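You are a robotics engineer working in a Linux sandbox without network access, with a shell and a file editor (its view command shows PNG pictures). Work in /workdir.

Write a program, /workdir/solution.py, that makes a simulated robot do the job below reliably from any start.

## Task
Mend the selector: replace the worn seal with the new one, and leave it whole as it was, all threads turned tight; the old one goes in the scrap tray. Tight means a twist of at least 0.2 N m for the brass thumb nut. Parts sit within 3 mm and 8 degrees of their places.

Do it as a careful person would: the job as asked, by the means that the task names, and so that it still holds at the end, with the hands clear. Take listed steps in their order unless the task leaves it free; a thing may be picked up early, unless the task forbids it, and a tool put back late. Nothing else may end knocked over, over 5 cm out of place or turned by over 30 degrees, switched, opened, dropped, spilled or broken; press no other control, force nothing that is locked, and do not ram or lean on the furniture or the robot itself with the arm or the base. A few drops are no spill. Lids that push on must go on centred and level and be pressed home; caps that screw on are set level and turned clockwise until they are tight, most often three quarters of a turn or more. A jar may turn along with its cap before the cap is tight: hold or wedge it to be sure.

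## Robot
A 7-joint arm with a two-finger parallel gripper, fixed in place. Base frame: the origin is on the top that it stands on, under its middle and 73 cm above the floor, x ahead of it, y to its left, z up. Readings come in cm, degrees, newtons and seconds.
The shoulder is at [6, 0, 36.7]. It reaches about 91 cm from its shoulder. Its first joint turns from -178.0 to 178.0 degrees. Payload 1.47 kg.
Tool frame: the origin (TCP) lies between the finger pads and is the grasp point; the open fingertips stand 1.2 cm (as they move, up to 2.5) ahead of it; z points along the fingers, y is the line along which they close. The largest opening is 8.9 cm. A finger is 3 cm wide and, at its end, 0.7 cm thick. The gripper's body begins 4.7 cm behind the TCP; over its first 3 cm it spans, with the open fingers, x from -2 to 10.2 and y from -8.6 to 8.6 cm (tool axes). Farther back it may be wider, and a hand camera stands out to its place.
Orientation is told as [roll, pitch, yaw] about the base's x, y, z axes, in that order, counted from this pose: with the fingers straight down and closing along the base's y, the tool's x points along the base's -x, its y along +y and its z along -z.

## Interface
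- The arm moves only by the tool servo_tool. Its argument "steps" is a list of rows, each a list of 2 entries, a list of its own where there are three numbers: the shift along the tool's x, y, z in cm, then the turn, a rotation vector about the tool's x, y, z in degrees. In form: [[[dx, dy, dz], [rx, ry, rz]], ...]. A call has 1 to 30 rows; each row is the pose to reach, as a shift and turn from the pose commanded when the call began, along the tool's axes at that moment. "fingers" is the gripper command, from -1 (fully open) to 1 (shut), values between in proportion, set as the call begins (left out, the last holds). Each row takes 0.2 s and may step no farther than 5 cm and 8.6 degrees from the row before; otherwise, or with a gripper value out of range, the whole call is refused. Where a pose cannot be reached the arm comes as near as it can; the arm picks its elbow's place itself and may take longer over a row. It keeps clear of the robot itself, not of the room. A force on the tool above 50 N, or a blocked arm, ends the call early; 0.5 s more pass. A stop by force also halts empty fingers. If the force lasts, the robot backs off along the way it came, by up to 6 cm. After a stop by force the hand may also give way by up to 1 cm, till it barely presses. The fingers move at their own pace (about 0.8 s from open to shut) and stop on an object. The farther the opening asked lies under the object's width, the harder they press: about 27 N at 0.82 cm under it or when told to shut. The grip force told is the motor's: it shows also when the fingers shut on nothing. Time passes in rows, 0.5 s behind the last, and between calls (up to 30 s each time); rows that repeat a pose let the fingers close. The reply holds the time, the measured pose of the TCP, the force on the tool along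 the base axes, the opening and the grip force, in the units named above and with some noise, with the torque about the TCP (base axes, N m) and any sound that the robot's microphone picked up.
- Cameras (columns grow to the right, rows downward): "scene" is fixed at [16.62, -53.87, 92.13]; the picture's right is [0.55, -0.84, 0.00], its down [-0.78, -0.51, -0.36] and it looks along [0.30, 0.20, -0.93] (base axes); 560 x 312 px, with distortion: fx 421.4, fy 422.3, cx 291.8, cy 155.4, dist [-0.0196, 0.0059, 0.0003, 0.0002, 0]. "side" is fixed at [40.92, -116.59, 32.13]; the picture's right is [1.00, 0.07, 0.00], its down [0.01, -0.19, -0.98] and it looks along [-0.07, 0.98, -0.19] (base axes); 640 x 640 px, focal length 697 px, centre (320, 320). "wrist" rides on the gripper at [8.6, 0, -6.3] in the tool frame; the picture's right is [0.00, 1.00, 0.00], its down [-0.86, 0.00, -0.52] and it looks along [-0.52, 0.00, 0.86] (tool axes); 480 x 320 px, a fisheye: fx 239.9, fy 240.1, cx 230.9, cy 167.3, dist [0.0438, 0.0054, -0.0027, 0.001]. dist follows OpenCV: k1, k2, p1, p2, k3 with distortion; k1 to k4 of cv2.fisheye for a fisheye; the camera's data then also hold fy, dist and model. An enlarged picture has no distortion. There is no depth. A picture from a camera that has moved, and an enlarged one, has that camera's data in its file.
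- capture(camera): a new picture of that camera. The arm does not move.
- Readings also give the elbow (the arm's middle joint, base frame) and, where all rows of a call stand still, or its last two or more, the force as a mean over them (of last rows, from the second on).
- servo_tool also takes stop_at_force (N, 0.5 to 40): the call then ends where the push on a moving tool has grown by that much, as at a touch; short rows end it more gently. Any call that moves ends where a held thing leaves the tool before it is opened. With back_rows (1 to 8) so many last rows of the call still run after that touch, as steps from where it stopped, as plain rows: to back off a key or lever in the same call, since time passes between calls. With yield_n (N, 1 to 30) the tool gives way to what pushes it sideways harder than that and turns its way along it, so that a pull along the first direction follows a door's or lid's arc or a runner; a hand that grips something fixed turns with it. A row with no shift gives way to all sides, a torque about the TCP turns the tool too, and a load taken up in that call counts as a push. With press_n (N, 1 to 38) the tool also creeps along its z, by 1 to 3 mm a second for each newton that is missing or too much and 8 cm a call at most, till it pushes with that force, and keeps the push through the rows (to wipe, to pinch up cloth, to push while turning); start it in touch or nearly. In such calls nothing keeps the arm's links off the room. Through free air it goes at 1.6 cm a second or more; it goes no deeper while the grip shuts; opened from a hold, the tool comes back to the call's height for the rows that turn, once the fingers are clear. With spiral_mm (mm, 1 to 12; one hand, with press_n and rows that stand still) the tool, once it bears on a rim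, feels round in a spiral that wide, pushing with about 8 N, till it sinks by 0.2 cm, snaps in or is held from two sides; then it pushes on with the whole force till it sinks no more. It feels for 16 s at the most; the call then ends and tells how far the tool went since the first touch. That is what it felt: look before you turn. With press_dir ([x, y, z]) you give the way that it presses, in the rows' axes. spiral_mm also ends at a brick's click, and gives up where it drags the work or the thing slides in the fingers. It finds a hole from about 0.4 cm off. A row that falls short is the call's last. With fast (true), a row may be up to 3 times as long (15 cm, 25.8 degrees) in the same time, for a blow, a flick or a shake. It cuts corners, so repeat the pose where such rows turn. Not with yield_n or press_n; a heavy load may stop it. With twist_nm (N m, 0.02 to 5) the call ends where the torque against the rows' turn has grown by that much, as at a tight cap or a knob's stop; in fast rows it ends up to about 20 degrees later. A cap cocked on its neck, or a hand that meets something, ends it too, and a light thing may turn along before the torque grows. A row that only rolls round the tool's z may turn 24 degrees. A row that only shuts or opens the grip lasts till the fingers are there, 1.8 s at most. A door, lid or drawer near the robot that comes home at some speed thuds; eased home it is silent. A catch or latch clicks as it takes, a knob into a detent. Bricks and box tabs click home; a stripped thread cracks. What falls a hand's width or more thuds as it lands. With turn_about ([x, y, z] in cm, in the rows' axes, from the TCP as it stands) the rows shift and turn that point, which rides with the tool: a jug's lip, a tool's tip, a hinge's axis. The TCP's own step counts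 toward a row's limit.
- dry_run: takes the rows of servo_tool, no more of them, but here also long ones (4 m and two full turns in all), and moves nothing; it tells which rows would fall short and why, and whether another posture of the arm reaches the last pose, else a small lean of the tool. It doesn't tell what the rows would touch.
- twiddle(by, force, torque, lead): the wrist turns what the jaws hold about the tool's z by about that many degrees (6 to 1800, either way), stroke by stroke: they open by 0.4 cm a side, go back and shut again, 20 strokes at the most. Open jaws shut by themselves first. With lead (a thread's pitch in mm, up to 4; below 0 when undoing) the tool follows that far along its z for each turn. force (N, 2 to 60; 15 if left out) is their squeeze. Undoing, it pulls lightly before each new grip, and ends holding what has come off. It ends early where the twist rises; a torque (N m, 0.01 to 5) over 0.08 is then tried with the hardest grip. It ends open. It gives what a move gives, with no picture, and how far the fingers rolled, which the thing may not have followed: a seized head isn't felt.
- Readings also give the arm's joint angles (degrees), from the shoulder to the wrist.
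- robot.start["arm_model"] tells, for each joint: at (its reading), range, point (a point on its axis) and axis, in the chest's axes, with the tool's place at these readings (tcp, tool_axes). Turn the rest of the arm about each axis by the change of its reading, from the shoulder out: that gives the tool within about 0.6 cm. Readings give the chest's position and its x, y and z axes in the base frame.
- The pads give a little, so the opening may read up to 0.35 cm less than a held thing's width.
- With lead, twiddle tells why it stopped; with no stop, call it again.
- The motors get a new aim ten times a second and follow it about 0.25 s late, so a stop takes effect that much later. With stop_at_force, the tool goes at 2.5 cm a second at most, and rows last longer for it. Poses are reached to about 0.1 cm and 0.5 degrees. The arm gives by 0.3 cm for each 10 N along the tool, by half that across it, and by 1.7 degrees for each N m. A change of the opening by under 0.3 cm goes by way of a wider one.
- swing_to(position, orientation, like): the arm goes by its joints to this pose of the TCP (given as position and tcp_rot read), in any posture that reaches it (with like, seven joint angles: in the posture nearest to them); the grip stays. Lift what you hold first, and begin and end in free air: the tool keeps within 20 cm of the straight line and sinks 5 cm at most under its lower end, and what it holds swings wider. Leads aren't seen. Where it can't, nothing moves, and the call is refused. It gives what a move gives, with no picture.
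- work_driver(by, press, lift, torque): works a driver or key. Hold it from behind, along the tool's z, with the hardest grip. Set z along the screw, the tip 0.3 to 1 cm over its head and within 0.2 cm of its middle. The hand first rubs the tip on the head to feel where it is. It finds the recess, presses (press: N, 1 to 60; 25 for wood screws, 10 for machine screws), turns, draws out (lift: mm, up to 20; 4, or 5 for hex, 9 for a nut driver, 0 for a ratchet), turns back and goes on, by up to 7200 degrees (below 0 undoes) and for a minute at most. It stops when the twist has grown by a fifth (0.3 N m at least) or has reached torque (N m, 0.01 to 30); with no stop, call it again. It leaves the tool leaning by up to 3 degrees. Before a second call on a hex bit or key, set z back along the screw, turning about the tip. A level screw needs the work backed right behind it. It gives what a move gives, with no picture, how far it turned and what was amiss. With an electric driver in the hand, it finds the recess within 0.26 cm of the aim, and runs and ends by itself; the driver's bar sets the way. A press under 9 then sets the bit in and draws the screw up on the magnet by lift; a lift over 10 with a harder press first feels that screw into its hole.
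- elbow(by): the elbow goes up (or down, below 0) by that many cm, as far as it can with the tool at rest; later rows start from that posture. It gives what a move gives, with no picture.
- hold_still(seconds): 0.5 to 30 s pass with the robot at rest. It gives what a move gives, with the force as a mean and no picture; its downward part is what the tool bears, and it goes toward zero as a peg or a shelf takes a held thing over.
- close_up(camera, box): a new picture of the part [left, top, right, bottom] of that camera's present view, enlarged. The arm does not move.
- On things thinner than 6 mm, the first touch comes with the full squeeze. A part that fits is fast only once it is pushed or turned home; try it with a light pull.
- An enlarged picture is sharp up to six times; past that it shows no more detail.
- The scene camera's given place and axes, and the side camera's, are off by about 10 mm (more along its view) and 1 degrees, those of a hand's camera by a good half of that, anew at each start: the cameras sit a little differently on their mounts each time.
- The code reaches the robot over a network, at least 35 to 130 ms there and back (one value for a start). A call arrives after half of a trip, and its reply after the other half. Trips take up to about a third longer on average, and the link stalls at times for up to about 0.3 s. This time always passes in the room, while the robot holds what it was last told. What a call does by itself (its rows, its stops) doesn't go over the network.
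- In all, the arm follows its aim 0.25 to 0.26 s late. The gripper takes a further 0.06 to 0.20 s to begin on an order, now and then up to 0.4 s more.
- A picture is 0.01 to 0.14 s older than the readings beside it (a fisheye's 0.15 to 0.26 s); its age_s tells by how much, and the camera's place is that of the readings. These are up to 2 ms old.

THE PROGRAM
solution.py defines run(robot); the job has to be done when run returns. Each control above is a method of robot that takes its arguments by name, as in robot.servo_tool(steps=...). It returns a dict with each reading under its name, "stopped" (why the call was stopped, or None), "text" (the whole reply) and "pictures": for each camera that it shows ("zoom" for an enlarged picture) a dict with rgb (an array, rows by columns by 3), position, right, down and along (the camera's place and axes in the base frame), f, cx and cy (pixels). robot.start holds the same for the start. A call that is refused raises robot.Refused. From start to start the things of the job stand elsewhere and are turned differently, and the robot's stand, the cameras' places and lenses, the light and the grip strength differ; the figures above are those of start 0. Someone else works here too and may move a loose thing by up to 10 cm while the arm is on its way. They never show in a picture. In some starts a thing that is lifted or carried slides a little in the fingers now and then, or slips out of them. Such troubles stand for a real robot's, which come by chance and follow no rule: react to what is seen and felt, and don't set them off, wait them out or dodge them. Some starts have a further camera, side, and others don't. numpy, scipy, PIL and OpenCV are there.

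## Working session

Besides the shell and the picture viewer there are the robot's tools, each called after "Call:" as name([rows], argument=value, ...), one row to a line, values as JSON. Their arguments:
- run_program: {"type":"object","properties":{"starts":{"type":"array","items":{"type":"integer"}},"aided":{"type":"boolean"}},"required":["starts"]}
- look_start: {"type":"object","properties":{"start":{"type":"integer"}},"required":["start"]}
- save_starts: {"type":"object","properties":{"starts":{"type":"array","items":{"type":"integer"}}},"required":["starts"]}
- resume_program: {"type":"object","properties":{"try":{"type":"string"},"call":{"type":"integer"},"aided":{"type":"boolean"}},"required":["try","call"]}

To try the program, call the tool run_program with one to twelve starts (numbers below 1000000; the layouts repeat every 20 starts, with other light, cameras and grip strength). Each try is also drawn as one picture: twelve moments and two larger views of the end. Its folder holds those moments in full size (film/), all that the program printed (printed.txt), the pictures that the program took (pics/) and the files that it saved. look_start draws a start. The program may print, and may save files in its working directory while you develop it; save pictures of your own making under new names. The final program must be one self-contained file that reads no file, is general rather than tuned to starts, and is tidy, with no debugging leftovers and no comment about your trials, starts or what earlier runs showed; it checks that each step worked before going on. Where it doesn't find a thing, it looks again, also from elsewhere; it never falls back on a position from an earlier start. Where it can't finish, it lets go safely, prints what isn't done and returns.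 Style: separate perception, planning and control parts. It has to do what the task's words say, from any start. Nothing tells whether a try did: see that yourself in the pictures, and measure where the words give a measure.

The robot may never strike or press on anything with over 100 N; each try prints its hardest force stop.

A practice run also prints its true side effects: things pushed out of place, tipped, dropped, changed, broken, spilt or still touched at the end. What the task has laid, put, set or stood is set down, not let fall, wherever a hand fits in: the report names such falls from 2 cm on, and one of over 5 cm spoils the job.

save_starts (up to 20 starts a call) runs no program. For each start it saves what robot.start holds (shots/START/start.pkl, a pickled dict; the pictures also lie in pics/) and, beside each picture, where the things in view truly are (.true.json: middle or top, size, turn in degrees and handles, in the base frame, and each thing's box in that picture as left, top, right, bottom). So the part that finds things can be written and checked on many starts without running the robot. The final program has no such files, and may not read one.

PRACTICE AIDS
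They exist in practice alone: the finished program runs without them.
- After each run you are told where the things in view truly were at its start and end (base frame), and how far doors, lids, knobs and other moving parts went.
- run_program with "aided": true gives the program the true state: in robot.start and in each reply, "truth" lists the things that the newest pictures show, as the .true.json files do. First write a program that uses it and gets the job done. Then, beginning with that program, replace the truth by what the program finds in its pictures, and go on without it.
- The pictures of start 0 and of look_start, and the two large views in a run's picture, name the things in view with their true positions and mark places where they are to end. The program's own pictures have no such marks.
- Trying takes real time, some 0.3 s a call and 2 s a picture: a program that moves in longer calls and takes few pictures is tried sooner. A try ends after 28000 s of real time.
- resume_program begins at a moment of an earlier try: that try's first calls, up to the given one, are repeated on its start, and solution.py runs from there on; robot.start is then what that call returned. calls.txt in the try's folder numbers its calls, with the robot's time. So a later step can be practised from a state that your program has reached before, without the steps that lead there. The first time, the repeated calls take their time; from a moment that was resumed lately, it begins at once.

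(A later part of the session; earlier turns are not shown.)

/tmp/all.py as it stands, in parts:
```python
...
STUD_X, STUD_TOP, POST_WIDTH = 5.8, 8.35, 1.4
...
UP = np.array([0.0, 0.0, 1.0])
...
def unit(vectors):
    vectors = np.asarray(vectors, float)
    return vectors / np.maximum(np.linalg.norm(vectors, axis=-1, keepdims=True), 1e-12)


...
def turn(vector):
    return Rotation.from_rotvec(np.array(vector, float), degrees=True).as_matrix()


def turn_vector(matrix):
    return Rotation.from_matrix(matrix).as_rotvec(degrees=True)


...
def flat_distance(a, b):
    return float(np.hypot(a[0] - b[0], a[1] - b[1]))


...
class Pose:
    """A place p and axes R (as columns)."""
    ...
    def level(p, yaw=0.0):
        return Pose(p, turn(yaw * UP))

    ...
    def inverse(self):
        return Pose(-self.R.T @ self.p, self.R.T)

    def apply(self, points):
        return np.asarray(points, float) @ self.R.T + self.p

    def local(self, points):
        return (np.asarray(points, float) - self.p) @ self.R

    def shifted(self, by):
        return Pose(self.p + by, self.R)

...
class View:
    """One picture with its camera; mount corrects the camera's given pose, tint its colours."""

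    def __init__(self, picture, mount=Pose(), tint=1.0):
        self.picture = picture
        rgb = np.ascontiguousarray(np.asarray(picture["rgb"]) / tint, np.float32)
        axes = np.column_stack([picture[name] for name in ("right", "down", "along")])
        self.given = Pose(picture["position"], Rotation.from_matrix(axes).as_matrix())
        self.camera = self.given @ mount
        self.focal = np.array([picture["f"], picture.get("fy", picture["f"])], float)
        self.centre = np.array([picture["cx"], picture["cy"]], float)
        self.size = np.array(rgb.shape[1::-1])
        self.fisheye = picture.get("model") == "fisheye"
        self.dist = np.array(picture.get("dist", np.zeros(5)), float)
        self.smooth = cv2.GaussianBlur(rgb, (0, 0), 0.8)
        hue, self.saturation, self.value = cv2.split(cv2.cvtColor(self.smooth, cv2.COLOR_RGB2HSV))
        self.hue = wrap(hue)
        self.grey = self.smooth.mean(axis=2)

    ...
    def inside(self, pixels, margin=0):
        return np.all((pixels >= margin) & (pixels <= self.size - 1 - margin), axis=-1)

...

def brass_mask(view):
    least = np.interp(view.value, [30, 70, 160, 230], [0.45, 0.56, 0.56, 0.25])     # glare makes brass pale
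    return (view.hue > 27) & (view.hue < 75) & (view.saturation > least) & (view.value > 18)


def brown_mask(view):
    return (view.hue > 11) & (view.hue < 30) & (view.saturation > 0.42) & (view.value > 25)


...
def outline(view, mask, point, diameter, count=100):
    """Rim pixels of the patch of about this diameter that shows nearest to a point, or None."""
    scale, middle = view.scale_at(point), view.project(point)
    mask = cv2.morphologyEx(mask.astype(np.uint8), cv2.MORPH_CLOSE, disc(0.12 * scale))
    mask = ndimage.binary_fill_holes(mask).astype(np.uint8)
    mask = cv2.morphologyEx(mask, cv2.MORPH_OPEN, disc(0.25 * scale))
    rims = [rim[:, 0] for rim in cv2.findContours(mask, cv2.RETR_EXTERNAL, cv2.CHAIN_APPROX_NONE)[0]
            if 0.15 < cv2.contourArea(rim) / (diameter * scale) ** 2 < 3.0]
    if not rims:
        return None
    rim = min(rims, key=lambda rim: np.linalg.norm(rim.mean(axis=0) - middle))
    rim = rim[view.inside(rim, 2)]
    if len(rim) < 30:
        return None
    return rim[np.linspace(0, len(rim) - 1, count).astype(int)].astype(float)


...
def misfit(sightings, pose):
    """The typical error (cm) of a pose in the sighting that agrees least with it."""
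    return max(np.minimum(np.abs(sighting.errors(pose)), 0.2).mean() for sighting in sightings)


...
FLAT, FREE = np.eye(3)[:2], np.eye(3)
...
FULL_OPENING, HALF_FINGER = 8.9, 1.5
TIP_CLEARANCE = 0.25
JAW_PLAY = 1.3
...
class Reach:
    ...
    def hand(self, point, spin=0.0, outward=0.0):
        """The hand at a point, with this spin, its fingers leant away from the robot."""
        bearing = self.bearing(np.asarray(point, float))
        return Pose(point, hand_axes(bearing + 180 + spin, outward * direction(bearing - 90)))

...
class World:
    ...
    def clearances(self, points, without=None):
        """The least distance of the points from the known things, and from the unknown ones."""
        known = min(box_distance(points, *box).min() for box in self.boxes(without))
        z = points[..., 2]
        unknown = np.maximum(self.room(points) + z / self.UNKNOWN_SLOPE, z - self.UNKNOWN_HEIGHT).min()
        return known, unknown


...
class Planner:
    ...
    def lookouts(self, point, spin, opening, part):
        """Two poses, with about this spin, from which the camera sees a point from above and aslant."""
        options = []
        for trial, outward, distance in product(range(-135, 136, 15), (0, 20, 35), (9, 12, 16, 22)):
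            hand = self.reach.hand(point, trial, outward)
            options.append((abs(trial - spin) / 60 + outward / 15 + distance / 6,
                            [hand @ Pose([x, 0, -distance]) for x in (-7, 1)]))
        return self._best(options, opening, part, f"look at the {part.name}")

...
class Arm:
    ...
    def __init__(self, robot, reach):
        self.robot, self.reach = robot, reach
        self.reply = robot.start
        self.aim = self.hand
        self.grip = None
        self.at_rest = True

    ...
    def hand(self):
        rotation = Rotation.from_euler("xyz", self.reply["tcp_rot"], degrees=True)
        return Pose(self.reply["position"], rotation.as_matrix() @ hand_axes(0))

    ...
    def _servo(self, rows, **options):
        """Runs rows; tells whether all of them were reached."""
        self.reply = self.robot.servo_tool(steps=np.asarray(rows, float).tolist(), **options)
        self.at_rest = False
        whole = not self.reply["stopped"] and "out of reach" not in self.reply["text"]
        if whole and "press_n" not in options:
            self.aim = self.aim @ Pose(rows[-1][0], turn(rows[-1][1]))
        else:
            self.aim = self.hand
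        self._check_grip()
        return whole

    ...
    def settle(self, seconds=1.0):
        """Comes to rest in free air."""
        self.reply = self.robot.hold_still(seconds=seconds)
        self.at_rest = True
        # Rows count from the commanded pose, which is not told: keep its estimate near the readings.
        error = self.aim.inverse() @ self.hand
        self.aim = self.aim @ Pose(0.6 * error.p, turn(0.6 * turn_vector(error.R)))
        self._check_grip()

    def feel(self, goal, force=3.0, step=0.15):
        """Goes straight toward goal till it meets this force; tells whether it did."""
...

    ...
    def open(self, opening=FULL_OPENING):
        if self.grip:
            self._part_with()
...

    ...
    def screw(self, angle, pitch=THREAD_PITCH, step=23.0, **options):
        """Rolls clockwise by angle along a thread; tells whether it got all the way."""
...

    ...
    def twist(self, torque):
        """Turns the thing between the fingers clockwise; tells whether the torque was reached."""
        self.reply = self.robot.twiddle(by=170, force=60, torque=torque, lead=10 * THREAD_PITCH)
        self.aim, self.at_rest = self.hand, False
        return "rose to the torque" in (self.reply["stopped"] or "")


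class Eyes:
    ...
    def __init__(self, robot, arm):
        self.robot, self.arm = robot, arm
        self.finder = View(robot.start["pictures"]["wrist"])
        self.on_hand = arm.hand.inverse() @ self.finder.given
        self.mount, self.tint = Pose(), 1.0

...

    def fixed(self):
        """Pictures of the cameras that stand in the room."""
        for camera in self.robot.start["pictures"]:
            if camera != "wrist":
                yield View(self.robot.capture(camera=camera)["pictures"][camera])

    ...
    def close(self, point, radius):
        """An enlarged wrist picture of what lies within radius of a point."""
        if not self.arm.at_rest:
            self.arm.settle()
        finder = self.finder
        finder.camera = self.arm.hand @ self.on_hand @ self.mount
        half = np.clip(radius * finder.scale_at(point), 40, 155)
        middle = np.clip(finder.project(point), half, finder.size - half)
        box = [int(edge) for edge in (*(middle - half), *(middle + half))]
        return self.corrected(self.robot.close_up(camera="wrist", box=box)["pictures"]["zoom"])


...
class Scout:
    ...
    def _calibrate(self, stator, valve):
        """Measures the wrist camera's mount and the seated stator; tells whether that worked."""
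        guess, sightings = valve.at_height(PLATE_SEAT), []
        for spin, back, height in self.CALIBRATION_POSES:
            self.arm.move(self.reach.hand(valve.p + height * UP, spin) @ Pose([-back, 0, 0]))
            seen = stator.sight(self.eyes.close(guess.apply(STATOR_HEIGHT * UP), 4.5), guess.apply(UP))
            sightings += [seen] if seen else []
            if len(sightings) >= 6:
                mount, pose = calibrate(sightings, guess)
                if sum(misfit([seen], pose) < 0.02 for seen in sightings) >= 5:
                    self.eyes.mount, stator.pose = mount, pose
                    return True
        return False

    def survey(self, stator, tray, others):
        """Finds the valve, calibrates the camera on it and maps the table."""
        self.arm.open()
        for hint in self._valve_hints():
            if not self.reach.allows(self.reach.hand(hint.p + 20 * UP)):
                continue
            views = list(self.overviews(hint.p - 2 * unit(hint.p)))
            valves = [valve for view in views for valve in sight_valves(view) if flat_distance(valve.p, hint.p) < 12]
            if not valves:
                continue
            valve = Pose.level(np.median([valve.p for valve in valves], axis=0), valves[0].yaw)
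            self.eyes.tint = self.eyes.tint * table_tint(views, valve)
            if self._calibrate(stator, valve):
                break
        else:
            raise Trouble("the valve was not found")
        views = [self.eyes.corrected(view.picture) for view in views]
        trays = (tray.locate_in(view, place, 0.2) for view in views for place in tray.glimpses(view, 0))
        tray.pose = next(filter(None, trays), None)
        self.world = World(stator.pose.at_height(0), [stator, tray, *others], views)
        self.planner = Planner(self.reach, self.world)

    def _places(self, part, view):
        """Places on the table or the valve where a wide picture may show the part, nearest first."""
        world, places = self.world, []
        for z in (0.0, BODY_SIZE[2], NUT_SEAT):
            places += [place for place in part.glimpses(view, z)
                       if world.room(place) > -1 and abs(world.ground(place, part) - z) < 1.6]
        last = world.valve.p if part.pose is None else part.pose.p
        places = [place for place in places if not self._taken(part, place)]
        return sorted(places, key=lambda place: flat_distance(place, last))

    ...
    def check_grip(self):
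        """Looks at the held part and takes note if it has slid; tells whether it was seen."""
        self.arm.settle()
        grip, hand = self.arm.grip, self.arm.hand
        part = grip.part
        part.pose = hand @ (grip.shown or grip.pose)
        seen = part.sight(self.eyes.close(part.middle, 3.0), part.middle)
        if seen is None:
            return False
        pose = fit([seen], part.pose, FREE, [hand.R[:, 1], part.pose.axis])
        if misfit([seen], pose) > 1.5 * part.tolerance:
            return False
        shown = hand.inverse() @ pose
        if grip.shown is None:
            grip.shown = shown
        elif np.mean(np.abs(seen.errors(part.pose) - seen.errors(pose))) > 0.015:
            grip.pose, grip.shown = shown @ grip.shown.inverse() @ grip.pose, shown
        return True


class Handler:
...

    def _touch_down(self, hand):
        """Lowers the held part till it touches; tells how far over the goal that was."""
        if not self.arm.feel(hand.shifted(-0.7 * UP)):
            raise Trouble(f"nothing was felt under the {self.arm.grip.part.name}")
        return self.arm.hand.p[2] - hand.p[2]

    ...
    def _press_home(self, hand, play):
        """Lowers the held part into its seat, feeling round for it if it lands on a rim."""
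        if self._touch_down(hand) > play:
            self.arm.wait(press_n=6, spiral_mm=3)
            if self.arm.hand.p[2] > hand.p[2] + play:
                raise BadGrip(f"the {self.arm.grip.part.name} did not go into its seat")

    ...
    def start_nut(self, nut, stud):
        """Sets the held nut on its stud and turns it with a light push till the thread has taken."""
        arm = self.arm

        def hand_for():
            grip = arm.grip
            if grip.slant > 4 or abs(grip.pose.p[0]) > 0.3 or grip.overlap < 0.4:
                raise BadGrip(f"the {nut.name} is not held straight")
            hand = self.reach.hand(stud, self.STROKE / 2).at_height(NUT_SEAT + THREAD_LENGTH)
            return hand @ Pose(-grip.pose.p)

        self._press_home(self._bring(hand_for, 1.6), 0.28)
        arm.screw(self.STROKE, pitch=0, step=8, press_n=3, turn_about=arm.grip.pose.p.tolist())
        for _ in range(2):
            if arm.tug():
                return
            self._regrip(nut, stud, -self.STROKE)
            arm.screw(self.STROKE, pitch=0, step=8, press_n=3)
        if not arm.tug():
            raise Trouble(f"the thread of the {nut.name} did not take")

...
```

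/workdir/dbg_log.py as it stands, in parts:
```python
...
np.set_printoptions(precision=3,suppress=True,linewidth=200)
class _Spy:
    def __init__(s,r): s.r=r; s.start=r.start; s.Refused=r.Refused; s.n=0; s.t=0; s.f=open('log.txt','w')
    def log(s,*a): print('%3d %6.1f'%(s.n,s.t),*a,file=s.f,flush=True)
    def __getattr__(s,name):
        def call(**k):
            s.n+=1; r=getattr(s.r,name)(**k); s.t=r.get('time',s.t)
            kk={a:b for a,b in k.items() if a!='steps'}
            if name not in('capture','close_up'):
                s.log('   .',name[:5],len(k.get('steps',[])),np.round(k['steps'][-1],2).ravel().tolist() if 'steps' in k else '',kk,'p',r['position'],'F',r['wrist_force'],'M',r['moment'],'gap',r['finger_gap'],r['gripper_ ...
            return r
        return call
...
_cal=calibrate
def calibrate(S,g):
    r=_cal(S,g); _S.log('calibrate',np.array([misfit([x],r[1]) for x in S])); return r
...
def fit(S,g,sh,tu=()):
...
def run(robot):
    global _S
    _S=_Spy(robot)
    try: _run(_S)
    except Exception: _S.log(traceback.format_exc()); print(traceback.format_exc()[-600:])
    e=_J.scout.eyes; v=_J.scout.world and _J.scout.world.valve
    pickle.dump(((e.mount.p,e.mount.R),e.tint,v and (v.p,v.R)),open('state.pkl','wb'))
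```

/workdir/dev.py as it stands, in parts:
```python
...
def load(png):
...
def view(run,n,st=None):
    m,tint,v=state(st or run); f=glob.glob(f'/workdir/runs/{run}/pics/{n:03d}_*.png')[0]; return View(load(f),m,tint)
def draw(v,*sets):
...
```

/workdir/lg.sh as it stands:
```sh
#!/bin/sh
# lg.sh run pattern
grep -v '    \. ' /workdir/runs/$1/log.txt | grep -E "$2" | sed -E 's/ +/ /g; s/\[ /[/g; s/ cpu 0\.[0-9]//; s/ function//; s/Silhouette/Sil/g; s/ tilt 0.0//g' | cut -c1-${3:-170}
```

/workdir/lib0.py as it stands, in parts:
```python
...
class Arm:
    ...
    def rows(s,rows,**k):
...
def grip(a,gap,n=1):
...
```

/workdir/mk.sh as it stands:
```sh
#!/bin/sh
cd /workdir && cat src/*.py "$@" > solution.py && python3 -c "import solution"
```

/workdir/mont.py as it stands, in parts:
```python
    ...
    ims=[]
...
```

View /workdir/v/m1.png

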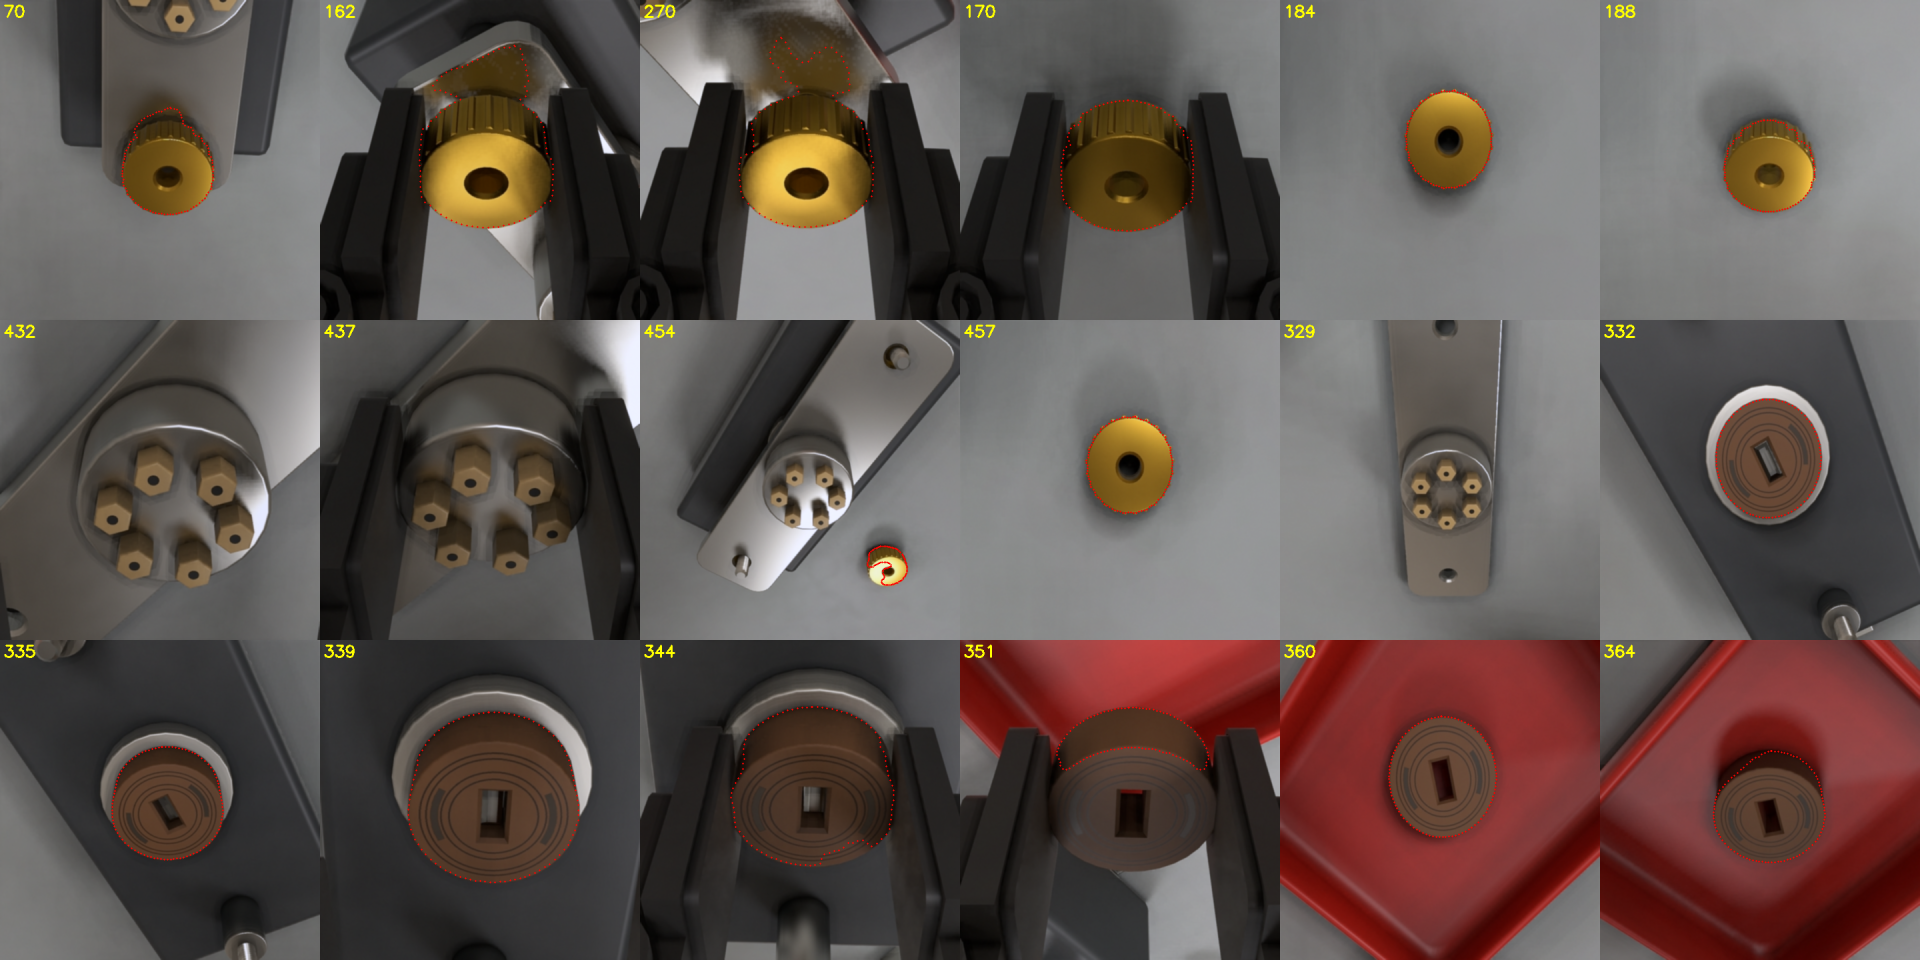

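```bash
cd /workdir && cat > ll.sh <<'E'
#!/bin/sh
# ll.sh run from to
awk -v a=$2 -v b=$3 '$1>=a && $1<=b' /workdir/runs/$1/log.txt | sed -E 's/-?0\.0([],])/0\1/g; s/, /,/g; s/ +/ /g; s/\[ /[/g; s/ cpu 0\.[0-9]//; s/ function//; s/Silhouette/Sil/g; s/ tilt 0.0//g; s/; the commanded pose is now the measured one//; s/ \{\}//; s/stopped in //' | cut -c1-${4:-200}
E
chmod +x ll.sh; ./ll.sh 014_start4 83 102 130; echo; ./lg.sh 014_start4 'check_grip' 120 | sed -n '8,13p'; ./ll.sh 014_start4 416 421; ./ll.sh 014_start4 446 447;  ./ll.sh 014_start4 482 483 400
```

```text
 83 126.0 . servo 7 [0,0,1.7,0,0,0] {'stop_at_force': 4.0} p [40.85,-31.55,10.19] F [0,-0.4,0.1] M [-0.01,0.03,0] gap 3.86 0.0 j7 
 84 127.1 . servo 1 [0,0,0,0,0,0] {'fingers': 1.0} p [40.84,-31.61,10.19] F [-0.2,-2.6,0.5] M [-0.01,0.01,0.06] gap 2.53 21.7 j7 1
 85 130.3 . servo 13 [0,0,-0.08,0,0,-290] p [40.81,-31.63,10.28] F [-0.5,-3.4,0] M [-0.07,-0.06,-0.02] gap 2.53 21.5 j7 -125.5 
 86 131.6 . servo 4 [0,0,-0.2,0,0,0] p [40.8,-31.63,10.28] F [0.8,-4.2,-4.1] M [-0.08,-0.05,0.01] gap 2.53 21.8 j7 -125.5 
 87 132.4 . servo 1 [0,0,0.2,0,0,0] p [40.8,-31.63,10.28] F [-0.5,-2.4,0.2] M [-0.08,0,0.02] gap 2.53 21.7 j7 -125.5 
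 88 133.5 . servo 1 [0,0,0,0,0,0] {'fingers': 0.20898876404494382} p [40.82,-31.54,10.27] F [-0.5,0.2,-0.2] M [-0.02,0,-0.03] gap 
 89 136.7 . servo 13 [0,0,0,0,0,290] p [40.8,-31.62,10.27] F [-1.1,0.2,0.6] M [0.03,0.02,0.01] gap 3.51 0.1 j7 129.9 
 90 137.8 . hold_ 0 {'seconds': 0.5} p [40.83,-31.56,10.23] F [-0.6,0.9,0.2] M [-0.03,0,0] gap 3.51 0.1 j7 129.6 
 91 138.5 . servo 1 [0.06,-0.01,0,0,0.06,0.05] p [40.73,-31.55,10.24] F [-0.2,-0.4,0.1] M [0.05,-0.03,-0.02] gap 3.51 0.0 j7 129.5
 92 139.7 . servo 1 [0,0,0,0,0,0] {'fingers': 1.0} p [40.73,-31.59,10.25] F [0.2,-0.8,1.3] M [-0.03,0.01,0.01] gap 2.51 21.5 j7 12
 93 142.8 . servo 13 [0,0,-0.08,0,0,-290] p [40.77,-31.54,10.34] F [2.3,-1.8,0.1] M [-0.09,-0.01,-0.01] gap 2.51 21.5 j7 -125.9 
 94 144.2 . servo 4 [0,0,-0.2,0,0,0] p [40.77,-31.55,10.34] F [0.8,2.8,-1.8] M [0,0,-0.03] gap 2.51 21.4 j7 -126.0 
 95 145.5 . servo 4 [0,0,-0.2,0,0,0] p [40.77,-31.55,10.35] F [5.0,0.1,-6.8] M [-0.01,-0.03,-0.01] gap 2.51 22.4 j7 -126.1 
 96 146.3 . servo 1 [0,0,0.4,0,0,0] p [40.77,-31.55,10.35] F [1.7,2.9,0.8] M [0.06,-0.01,0.04] gap 2.51 21.4 j7 -126.2 
 97 147.2 . servo 1 [0,0,0,0,0,0] {'fingers': 0.20898876404494382} p [40.79,-31.64,10.27] F [0.7,0.2,0.1] M [0.01,0.01,-0.04] gap 
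 98 150.4 . servo 13 [0,0,0,0,0,290] p [40.69,-31.66,10.22] F [0.2,-0.8,0.2] M [0.02,-0.04,0.01] gap 3.55 0.2 j7 129.6 
 99 151.5 . hold_ 0 {'seconds': 0.5} p [40.72,-31.64,10.28] F [-0.2,-0.1,-0.1] M [0,-0.01,-0.06] gap 3.55 0.1 j7 129.6 
100 152.2 . servo 1 [0,0.04,0,0,-0.06,-0.04] p [40.72,-31.64,10.28] F [0.3,0.6,0] M [0,0,-0.04] gap 3.55 0.1 j7 129.6 
101 153.4 . servo 1 [0,0,0,0,0,0] {'fingers': 1.0} p [40.73,-31.6,10.28] F [0.4,-0.4,-0.5] M [-0.01,0.01,0.01] gap 2.52 21.6 j7 12
102 156.6 . servo 13 [0,0,-0.08,0,0,-290] p [40.79,-31.54,10.39] F [2.2,-1.0,-0.7] M [-0.03,0.06,0.02] gap 2.52 21.7 j7 -126.4 

288 442.3 check_grip [] -> True pose [0.022 0. 3.58 ] sl 0.1 yaw 2.0 shown [0.092 -0.013 3.523] sl 0.1 yaw 2.0
292 452.8 check_grip [] -> True pose [0.059 0.093 3.585] sl 0.1 yaw 2.0 shown [0.128 0.08 3.527] sl 0.1 yaw 2.0
295 457.1 check_grip [] -> True pose [0.011 0.069 3.637] sl 0.2 yaw 2.0 shown [0.081 0.056 3.579] sl 0.1 yaw 2.0
298 461.6 check_grip [] -> True pose [0.019 0.077 3.589] sl 0.1 yaw 2.0 shown [0.088 0.064 3.531] sl 0.1 yaw 2.0
326 499.1 check_grip [] -> True pose [-0.012 0. 2.83 ] sl 0.1 yaw -30.8 shown [-0.285 -0.019 3.153] sl 1.8 yaw -27.4
330 508.3 check_grip [] -> True pose [0.119 0.109 2.659] sl 1.9 yaw -23.3 shown [-0.138 0.057 2.991] sl 0.2 yaw -19.9
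416 640.0 . hold_ 0 {'seconds': 1.0} p [26.64,-25.66,3.52] F [1.0,-1.1,0.5] M [0.08,0.07,-0.01] gap 3.6 22.1 j7 2.3 
417 640.0 fit d [-0.07 -0.036 -0. ] rot [-0. 0. 0.033] mis 0.004 chg 0.051
417 640.0 confirm [stator head:P([-20.008 -5.841 0. ] yaw -32.2)] -> True
418 641.7 . hold_ 0 {'seconds': 1.0} p [26.64,-25.66,3.52] F [-0.3,1.5,1.5] M [-0.01,0.08,0.03] gap 3.6 22.1 j7 2.3 
419 641.7 fit d [0.07 0.057 -0.05 ] rot [-0. 0.128 0.018] mis 0.001 chg 0.034
419 641.7 check_grip [] -> True pose [-0.071 0.003 3.52 ] sl 0.1 yaw 26.0 shown [-0.001 0.06 3.47 ] sl 0.1 yaw 26.0
420 644.2 . servo 9 [0,0,-2.4,0,0,0] {'stop_at_force': 15.0} p [26.6,-25.72,5.91] F [0.5,0.3,-5.1] M [0.01,-0.02,0.01] gap 3.6 21.7 j7 1.7 
420 644.2 pick [stator head:P([-20.001 -5.778 0. ] yaw -32.2)] -> None
421 647.2 . servo 24 [19.25,-7.99,-6.91,0.07,-0.04,-32.25] p [30.01,-27.52,12.9] F [-0.7,-0.3,0.2] M [0.04,0,0.01] gap 0.0 16.3 j7 -2.9 row 12: the held thing left the tool ['heard: thud']
421 647.2 seat RAISED Trouble('the stator head slipped out of the fingers')
446 681.8 . servo 9 [0,0,-2.4,0,0,0] {'stop_at_force': 15.0} p [26.52,-25.72,5.91] F [0.1,-0.3,-5.4] M [0.03,-0.03,0.01] gap 3.56 22.2 j7 15.4 
446 681.8 pick [stator head:P([-19.94 -5.85 0. ] yaw -33.5)] -> None
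447 683.9 . servo 23 [19.18,-8.0,-6.98,-0.04,-0.07,-33.54] p [26.56,-25.72,12.52] F [0,-0.1,0.2] M [-0.01,-0.04,-0.01] gap 0.01 16.3 j7 -0.4 row 8: the held thing left the tool 
447 683.9 seat RAISED Trouble('the stator head slipped out of the fingers')
482 735.8 . servo 24 [-0.01,-0.01,3.55,0,0,0] {'stop_at_force': 3.0} p [44.98,-35.67,11.86] F [-1.6,-0.5,-3.7] M [-0.02,0.06,0.02] gap 3.52 21.1 j7 -9.5 row 13: the force on the tool changed by as much as was asked; the commanded pose now lies on the row's line,as far along as the tool got 
482 735.8 _touch_down [P([0.145 0.149 10.625] yaw 33.7 tilt 179.8)] -> 1.235
483 754.2 . servo 3 [0,0,0,0,0,0] {'press_n': 6,'spiral_mm': 3} p [44.74,-35.7,10.59] F [6.1,-1.0,-1.8] M [-0.04,-0.14,0.18] gap 3.52 21.3 j7 -10.9 
```

```bash
cd /workdir && cat > ed.py <<'E'
def edit(name,*pairs):
    import glob
    f=glob.glob(f'/workdir/src/{name}_*.py')[0] if len(name)==1 else name; s=open(f).read()
    for a,b in zip(pairs[::2],pairs[1::2]):
        if isinstance(a,tuple):
            i=s.index(a[0]); j=s.index(a[1],i+1) if a[1] else len(s); s=s[:i]+b+s[j:]
        else:
            assert s.count(a)==1,(s.count(a),a); s=s.replace(a,b)
    open(f,'w').write(s)
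E
python3 - <<'E'
from ed import edit
edit('b',('    """One picture with','        self.focal'),'''    """One picture with its camera; tint is the colour that grey shows in."""

    def __init__(self, picture, tint=1.0):
        self.picture = picture
        rgb = np.ascontiguousarray(np.asarray(picture["rgb"]) / tint, np.float32)
        axes = np.column_stack([picture[name] for name in ("right", "down", "along")])
        self.camera = Pose(picture["position"], Rotation.from_matrix(axes).as_matrix())
''',
'def brass_mask(view):','''class WristView(View):
    """A wrist picture. Its camera's given pose is rough, so the hand's pose and the mount are used."""

    def __init__(self, picture, hand, mount, tint):
        super().__init__(picture, tint)
        self.hand, self.camera = hand, hand @ mount


def brass_mask(view):''',
"[30, 70, 160, 230], [0.45, 0.56, 0.56, 0.25]","[30, 60, 160, 230], [0.5, 0.6, 0.6, 0.25]",
"(view.hue > 11) & (view.hue < 30) & (view.saturation > 0.42) & (view.value > 25)","(view.hue > 10) & (view.hue < 31) & (view.saturation > 0.27) & (view.value > 18)")
edit('c','''    rim = rim[view.inside(rim, 2)]
    if len(rim) < 30:
        return None
    return rim[np.linspace(0, len(rim) - 1, count).astype(int)].astype(float)
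''','''    spokes = rim - cv2.convexHull(rim)[:, 0].mean(axis=0)
    sectors = np.floor(np.arctan2(spokes[:, 1], spokes[:, 0]) * count / (2 * np.pi))
    order = np.argsort(-np.linalg.norm(spokes, axis=1))
    rim = rim[order[np.unique(sectors[order], return_index=True)[1]]]
    rim = rim[view.inside(rim, 2)]
    return rim.astype(float) if len(rim) > count / 2 else None
''',
"return max(np.minimum(np.abs(sighting.errors(pose)), 0.2).mean() for sighting in sightings)","return max(np.percentile(np.abs(sighting.errors(pose)), 65) for sighting in sightings)",
("def calibrate(",None),'''def calibrate(sightings, mount, stator):
    """Corrects the wrist camera's mount and the seated stator's pose by sightings of that stator."""
    def poses(x):
        return mount @ Pose(x[:3], turn(x[3:6])), Pose.level(stator.p + [x[6], x[7], 0], stator.yaw + x[8])

    def errors(x):
        camera, pose = poses(x)
        for sighting in sightings:
            sighting.view.camera = sighting.view.hand @ camera
        return np.concatenate([sighting.errors(pose) for sighting in sightings] + [0.005 * x[:6]])

    x = np.zeros(9)
    for scale in (0.3, 0.02):
        x = least_squares(errors, x, loss="cauchy", f_scale=scale).x
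    return poses(x)


''')
edit('g',"        self.aim = self.hand\n        self.grip = None","        self.aim, self.fixes = self.hand, 1\n        self.grip = None",
'''        self.at_rest = False
        whole''','''        self.at_rest = False
        goal = self.aim @ Pose(rows[-1][0], turn(rows[-1][1]))
        whole''',
'''            self.aim = self.aim @ Pose(rows[-1][0], turn(rows[-1][1]))
        else:
            self.aim = self.hand
''','''            self.aim = goal
        elif "stop_at_force" in options and "on the row's line" in self.reply["text"]:
            way = unit(goal.p - self.aim.p)
            self.aim = self.aim.shifted(way * np.dot(self.hand.p - self.aim.p, way))
        else:
            self.aim, self.fixes = self.hand, 1
''',
'''        self.aim = self.aim @ Pose(0.6 * error.p, turn(0.6 * turn_vector(error.R)))
''','''        self.fixes = min(self.fixes + 1, 8)
        self.aim = self.aim @ Pose(error.p / self.fixes, turn(turn_vector(error.R) / self.fixes))
''',
"keep its estimate near the readings.","it is taken as the mean of the readings.",
"        self.aim, self.at_rest = self.hand, False","        self.aim, self.fixes, self.at_rest = self.hand, 1, False",
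("        self.on_hand = arm","    def fixed"),'''        self.mount, self.tint = arm.hand.inverse() @ self.finder.camera, 1.0

    def corrected(self, picture, hand=None):
        return WristView(picture, hand or self.arm.hand, self.mount, self.tint)

''',
"self.arm.hand @ self.on_hand @ self.mount","self.arm.hand @ self.mount")
edit('f','''            options.append((abs(trial - spin) / 60 + outward / 15 + distance / 6,
                            [hand @ Pose([x, 0, -distance]) for x in (-7, 1)]))
''','''            hands = [hand @ Pose([x, 0, -distance]) for x in (-7, 1)]
            sight_lines = np.array([np.linspace(point, hand.apply(CAMERA_PLACE), 12)[2:] for hand in hands])
            hidden = max(1.8 - self.world.clearances(sight_lines, part)[0], 0)
            options.append((abs(trial - spin) / 60 + outward / 15 + distance / 6 + 3 * hidden, hands))
''')
edit('e',"TIP_CLEARANCE =","CAMERA_PLACE = (8.6, 0.0, -6.3)\nTIP_CLEARANCE =")
edit('h',"calibrate(sightings, guess)","calibrate(sightings, self.eyes.mount, guess)",
"misfit([seen], pose) < 0.02 for","misfit([seen], pose) < 0.04 for",
"self.eyes.corrected(view.picture)","self.eyes.corrected(view.picture, view.hand)",
'''        last = world.valve.p if part.pose is None else part.pose.p
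''','''        last = world.valve.p if part.pose is None else part.pose.p
''',
"key=lambda place: flat_distance(place, last))","key=lambda place: flat_distance(place, last) + 4 * max(place[2] - last[2], 0))",
"pose = fit([seen], part.pose, FREE, [hand.R[:, 1], part.pose.axis])","pose = fit([seen], part.pose, FREE, [hand.R[:, 1], part.pose.axis][:1 + isinstance(seen, Marks)])",
'''    def _touch_down(self, hand):''','''    def _touch_down(self, hand, force=3.0):''',
"self.arm.feel(hand.shifted(-0.7 * UP))","self.arm.feel(hand.shifted(-0.9 * UP), force)",
"        if self._touch_down(hand) > play:","        if self._touch_down(hand, force=7.0) > play:",
"        arm.screw(self.STROKE, pitch=0, step=8, press_n=3, turn_about=arm.grip.pose.p.tolist())\n",
"        for _ in range(2):\n            pivot = arm.hand.local(stud + STUD_TOP * UP)\n            arm.screw(self.STROKE / 2, pitch=0, step=8, press_n=3, turn_about=pivot.tolist())\n",
"            arm.screw(self.STROKE, pitch=0, step=8, press_n=3)\n        if not","            arm.screw(self.STROKE, pitch=0, step=10, press_n=3)\n        if not",
)
edit('/workdir/dev.py',"return View(load(f),m,tint)","return WristView(load(f),Pose(*pickle.load(open(f'/workdir/runs/{run}/hands.pkl','rb'))[tuple(json.load(open(f[:-4]+'.json'))['position'])]),m,tint)")
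edit('/workdir/dbg_log.py',"            kk={a:b","            for p in r.get('pictures',{}).values(): _H[tuple(p['position'])]=(_J.arm.hand.p,_J.arm.hand.R)\n            kk={a:b",
"class _Spy:","_H={}\nclass _Spy:","    e=_J.scout.eyes;","    pickle.dump(_H,open('hands.pkl','wb')); e=_J.scout.eyes;")
E
./mk.sh dbg_log.py
```

```text
(no output)
```

Call:
run_program(starts=[2,4,3,23])

```text
start 2: the program ran to its end; ended at 40 s after 29 calls; force stops 0; side effects: none; picture: runs/016_start2/film.png
truly, at the start (base frame, cm): new seal middle [39.9, -16.3, 0.6], turned -136.0 degrees; stator head middle [41.4, -32.2, 8.0], turned -45.0 degrees; brass thumb nut middle [37.3, -28.1, 8.1], turned -45.0 degrees; brass thumb nut middle [45.5, -36.3, 8.1], turned -45.0 degrees; worn seal middle [41.4, -32.2, 5.9], turned -45.0 degrees; scrap tray top [57.5, -37.2, 0.4], turned -48.0 degrees; scrap tray middle [57.5, -37.2, 1.4], turned -48.0 degrees
truly, at the end (base frame, cm): new seal middle [39.9, -16.3, 0.6], turned -136.0 degrees; stator head middle [41.4, -32.2, 8.0], turned -45.0 degrees; brass thumb nut middle [37.3, -28.1, 8.1], turned -45.0 degrees; brass thumb nut middle [45.5, -36.3, 8.1], turned -45.0 degrees; worn seal middle [41.4, -32.2, 5.9], turned -45.0 degrees; scrap tray top [57.5, -37.2, 0.4], turned -48.0 degrees; scrap tray middle [57.5, -37.2, 1.4], turned -48.0 degrees; leaflet middle [65.7, -17.1, 13.3], turned -47.0 degrees
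.survey(self.stator, self.tray, [*self.nuts, self.worn, self.new])
    ~~~~~~~~~~~~~~~~~^^^^^^^^^^^^^^^^^^^^^^^^^^^^^^^^^^^^^^^^^^^^^^^^^^^^^^^^^^^
  File "solution.py", line 1174, in survey
    if self._calibrate(stator, valve):
       ~~~~~~~~~~~~~~~^^^^^^^^^^^^^^^
  File "solution.py", line 1672, in g
    try: r=f(self,*a,**k)
           ~^^^^^^^^^^^^^
  File "solution.py", line 1156, in _calibrate
    mount, pose = calibrate(sightings, self.eyes.mount, guess)
                  ~~~~~~~~~^^^^^^^^^^^^^^^^^^^^^^^^^^^^^^^^^^^
TypeError: calibrate() takes 2 positional arguments but 3 were given

start 4: the program ran to its end; ended at 39 s after 29 calls; force stops 0; side effects: none; picture: runs/016_start4/film.png
truly, at the start (base frame, cm): new seal middle [47.7, -28.4, 0.6], turned -164.0 degrees; stator head middle [44.9, -35.7, 8.0], turned -45.0 degrees; brass thumb nut middle [40.8, -31.6, 8.1], turned -45.0 degrees; brass thumb nut middle [49.0, -39.8, 8.1], turned -45.0 degrees; worn seal middle [44.9, -35.7, 5.9], turned -45.0 degrees; scrap tray top [55.8, -47.8, 0.4], turned 47.0 degrees; leaflet middle [55.3, -11.0, 13.3], turned -36.0 degrees
truly, at the end (base frame, cm): new seal middle [47.7, -28.4, 0.6], turned -164.0 degrees; stator head middle [44.9, -35.7, 8.0], turned -45.0 degrees; brass thumb nut middle [40.8, -31.6, 8.1], turned -45.0 degrees; brass thumb nut middle [49.0, -39.8, 8.1], turned -45.0 degrees; worn seal middle [44.9, -35.7, 5.9], turned -45.0 degrees; scrap tray top [55.8, -47.8, 0.4], turned 47.0 degrees; scrap tray middle [55.8, -47.8, 1.4], turned 47.0 degrees; leaflet middle [55.3, -11.0, 13.3], turned -36.0 degrees
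.survey(self.stator, self.tray, [*self.nuts, self.worn, self.new])
    ~~~~~~~~~~~~~~~~~^^^^^^^^^^^^^^^^^^^^^^^^^^^^^^^^^^^^^^^^^^^^^^^^^^^^^^^^^^^
  File "solution.py", line 1174, in survey
    if self._calibrate(stator, valve):
       ~~~~~~~~~~~~~~~^^^^^^^^^^^^^^^
  File "solution.py", line 1672, in g
    try: r=f(self,*a,**k)
           ~^^^^^^^^^^^^^
  File "solution.py", line 1156, in _calibrate
    mount, pose = calibrate(sightings, self.eyes.mount, guess)
                  ~~~~~~~~~^^^^^^^^^^^^^^^^^^^^^^^^^^^^^^^^^^^
TypeError: calibrate() takes 2 positional arguments but 3 were given

start 3: the program ran to its end; ended at 41 s after 29 calls; force stops 0; side effects: none; picture: runs/016_start3/film.png
truly, at the start (base frame, cm): new seal middle [32.5, -45.2, 0.6], turned 151.0 degrees; stator head middle [48.4, -39.2, 8.0], turned -45.0 degrees; brass thumb nut middle [44.3, -35.1, 8.1], turned -45.0 degrees; brass thumb nut middle [52.5, -43.3, 8.1], turned -45.0 degrees; worn seal middle [48.4, -39.2, 5.9], turned -45.0 degrees; scrap tray top [55.3, -59.5, 0.4], turned -78.0 degrees
truly, at the end (base frame, cm): new seal middle [32.5, -45.2, 0.6], turned 151.0 degrees; stator head middle [48.4, -39.2, 8.0], turned -45.0 degrees; brass thumb nut middle [44.3, -35.1, 8.1], turned -45.0 degrees; brass thumb nut middle [52.5, -43.3, 8.1], turned -45.0 degrees; worn seal middle [48.4, -39.2, 5.9], turned -45.0 degrees; scrap tray top [55.3, -59.5, 0.4], turned -78.0 degrees; scrap tray middle [55.3, -59.5, 1.4], turned -78.0 degrees; leaflet middle [68.4, -16.3, 13.3], turned -41.0 degrees
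.survey(self.stator, self.tray, [*self.nuts, self.worn, self.new])
    ~~~~~~~~~~~~~~~~~^^^^^^^^^^^^^^^^^^^^^^^^^^^^^^^^^^^^^^^^^^^^^^^^^^^^^^^^^^^
  File "solution.py", line 1174, in survey
    if self._calibrate(stator, valve):
       ~~~~~~~~~~~~~~~^^^^^^^^^^^^^^^
  File "solution.py", line 1672, in g
    try: r=f(self,*a,**k)
           ~^^^^^^^^^^^^^
  File "solution.py", line 1156, in _calibrate
    mount, pose = calibrate(sightings, self.eyes.mount, guess)
                  ~~~~~~~~~^^^^^^^^^^^^^^^^^^^^^^^^^^^^^^^^^^^
TypeError: calibrate() takes 2 positional arguments but 3 were given

start 23: the program ran to its end; ended at 43 s after 29 calls; force stops 0; side effects: none; picture: runs/016_start23/film.png
truly, at the start (base frame, cm): new seal middle [32.5, -45.2, 0.6], turned 151.0 degrees; stator head middle [48.4, -39.2, 8.0], turned -45.0 degrees; brass thumb nut middle [44.3, -35.1, 8.1], turned -45.0 degrees; brass thumb nut middle [52.5, -43.3, 8.1], turned -45.0 degrees; scrap tray top [55.3, -59.5, 0.4], turned -78.0 degrees
truly, at the end (base frame, cm): new seal middle [32.5, -45.2, 0.6], turned 151.0 degrees; stator head middle [48.4, -39.2, 8.0], turned -45.0 degrees; brass thumb nut middle [44.3, -35.1, 8.1], turned -45.0 degrees; brass thumb nut middle [52.5, -43.3, 8.1], turned -45.0 degrees; worn seal middle [48.4, -39.2, 5.9], turned -45.0 degrees; scrap tray top [55.3, -59.5, 0.4], turned -78.0 degrees; scrap tray middle [55.3, -59.5, 1.4], turned -78.0 degrees; leaflet middle [68.4, -16.3, 13.3], turned -41.0 degrees
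.survey(self.stator, self.tray, [*self.nuts, self.worn, self.new])
    ~~~~~~~~~~~~~~~~~^^^^^^^^^^^^^^^^^^^^^^^^^^^^^^^^^^^^^^^^^^^^^^^^^^^^^^^^^^^
  File "solution.py", line 1174, in survey
    if self._calibrate(stator, valve):
       ~~~~~~~~~~~~~~~^^^^^^^^^^^^^^^
  File "solution.py", line 1672, in g
    try: r=f(self,*a,**k)
           ~^^^^^^^^^^^^^
  File "solution.py", line 1156, in _calibrate
    mount, pose = calibrate(sightings, self.eyes.mount, guess)
                  ~~~~~~~~~^^^^^^^^^^^^^^^^^^^^^^^^^^^^^^^^^^^
TypeError: calibrate() takes 2 positional arguments but 3 were given
```

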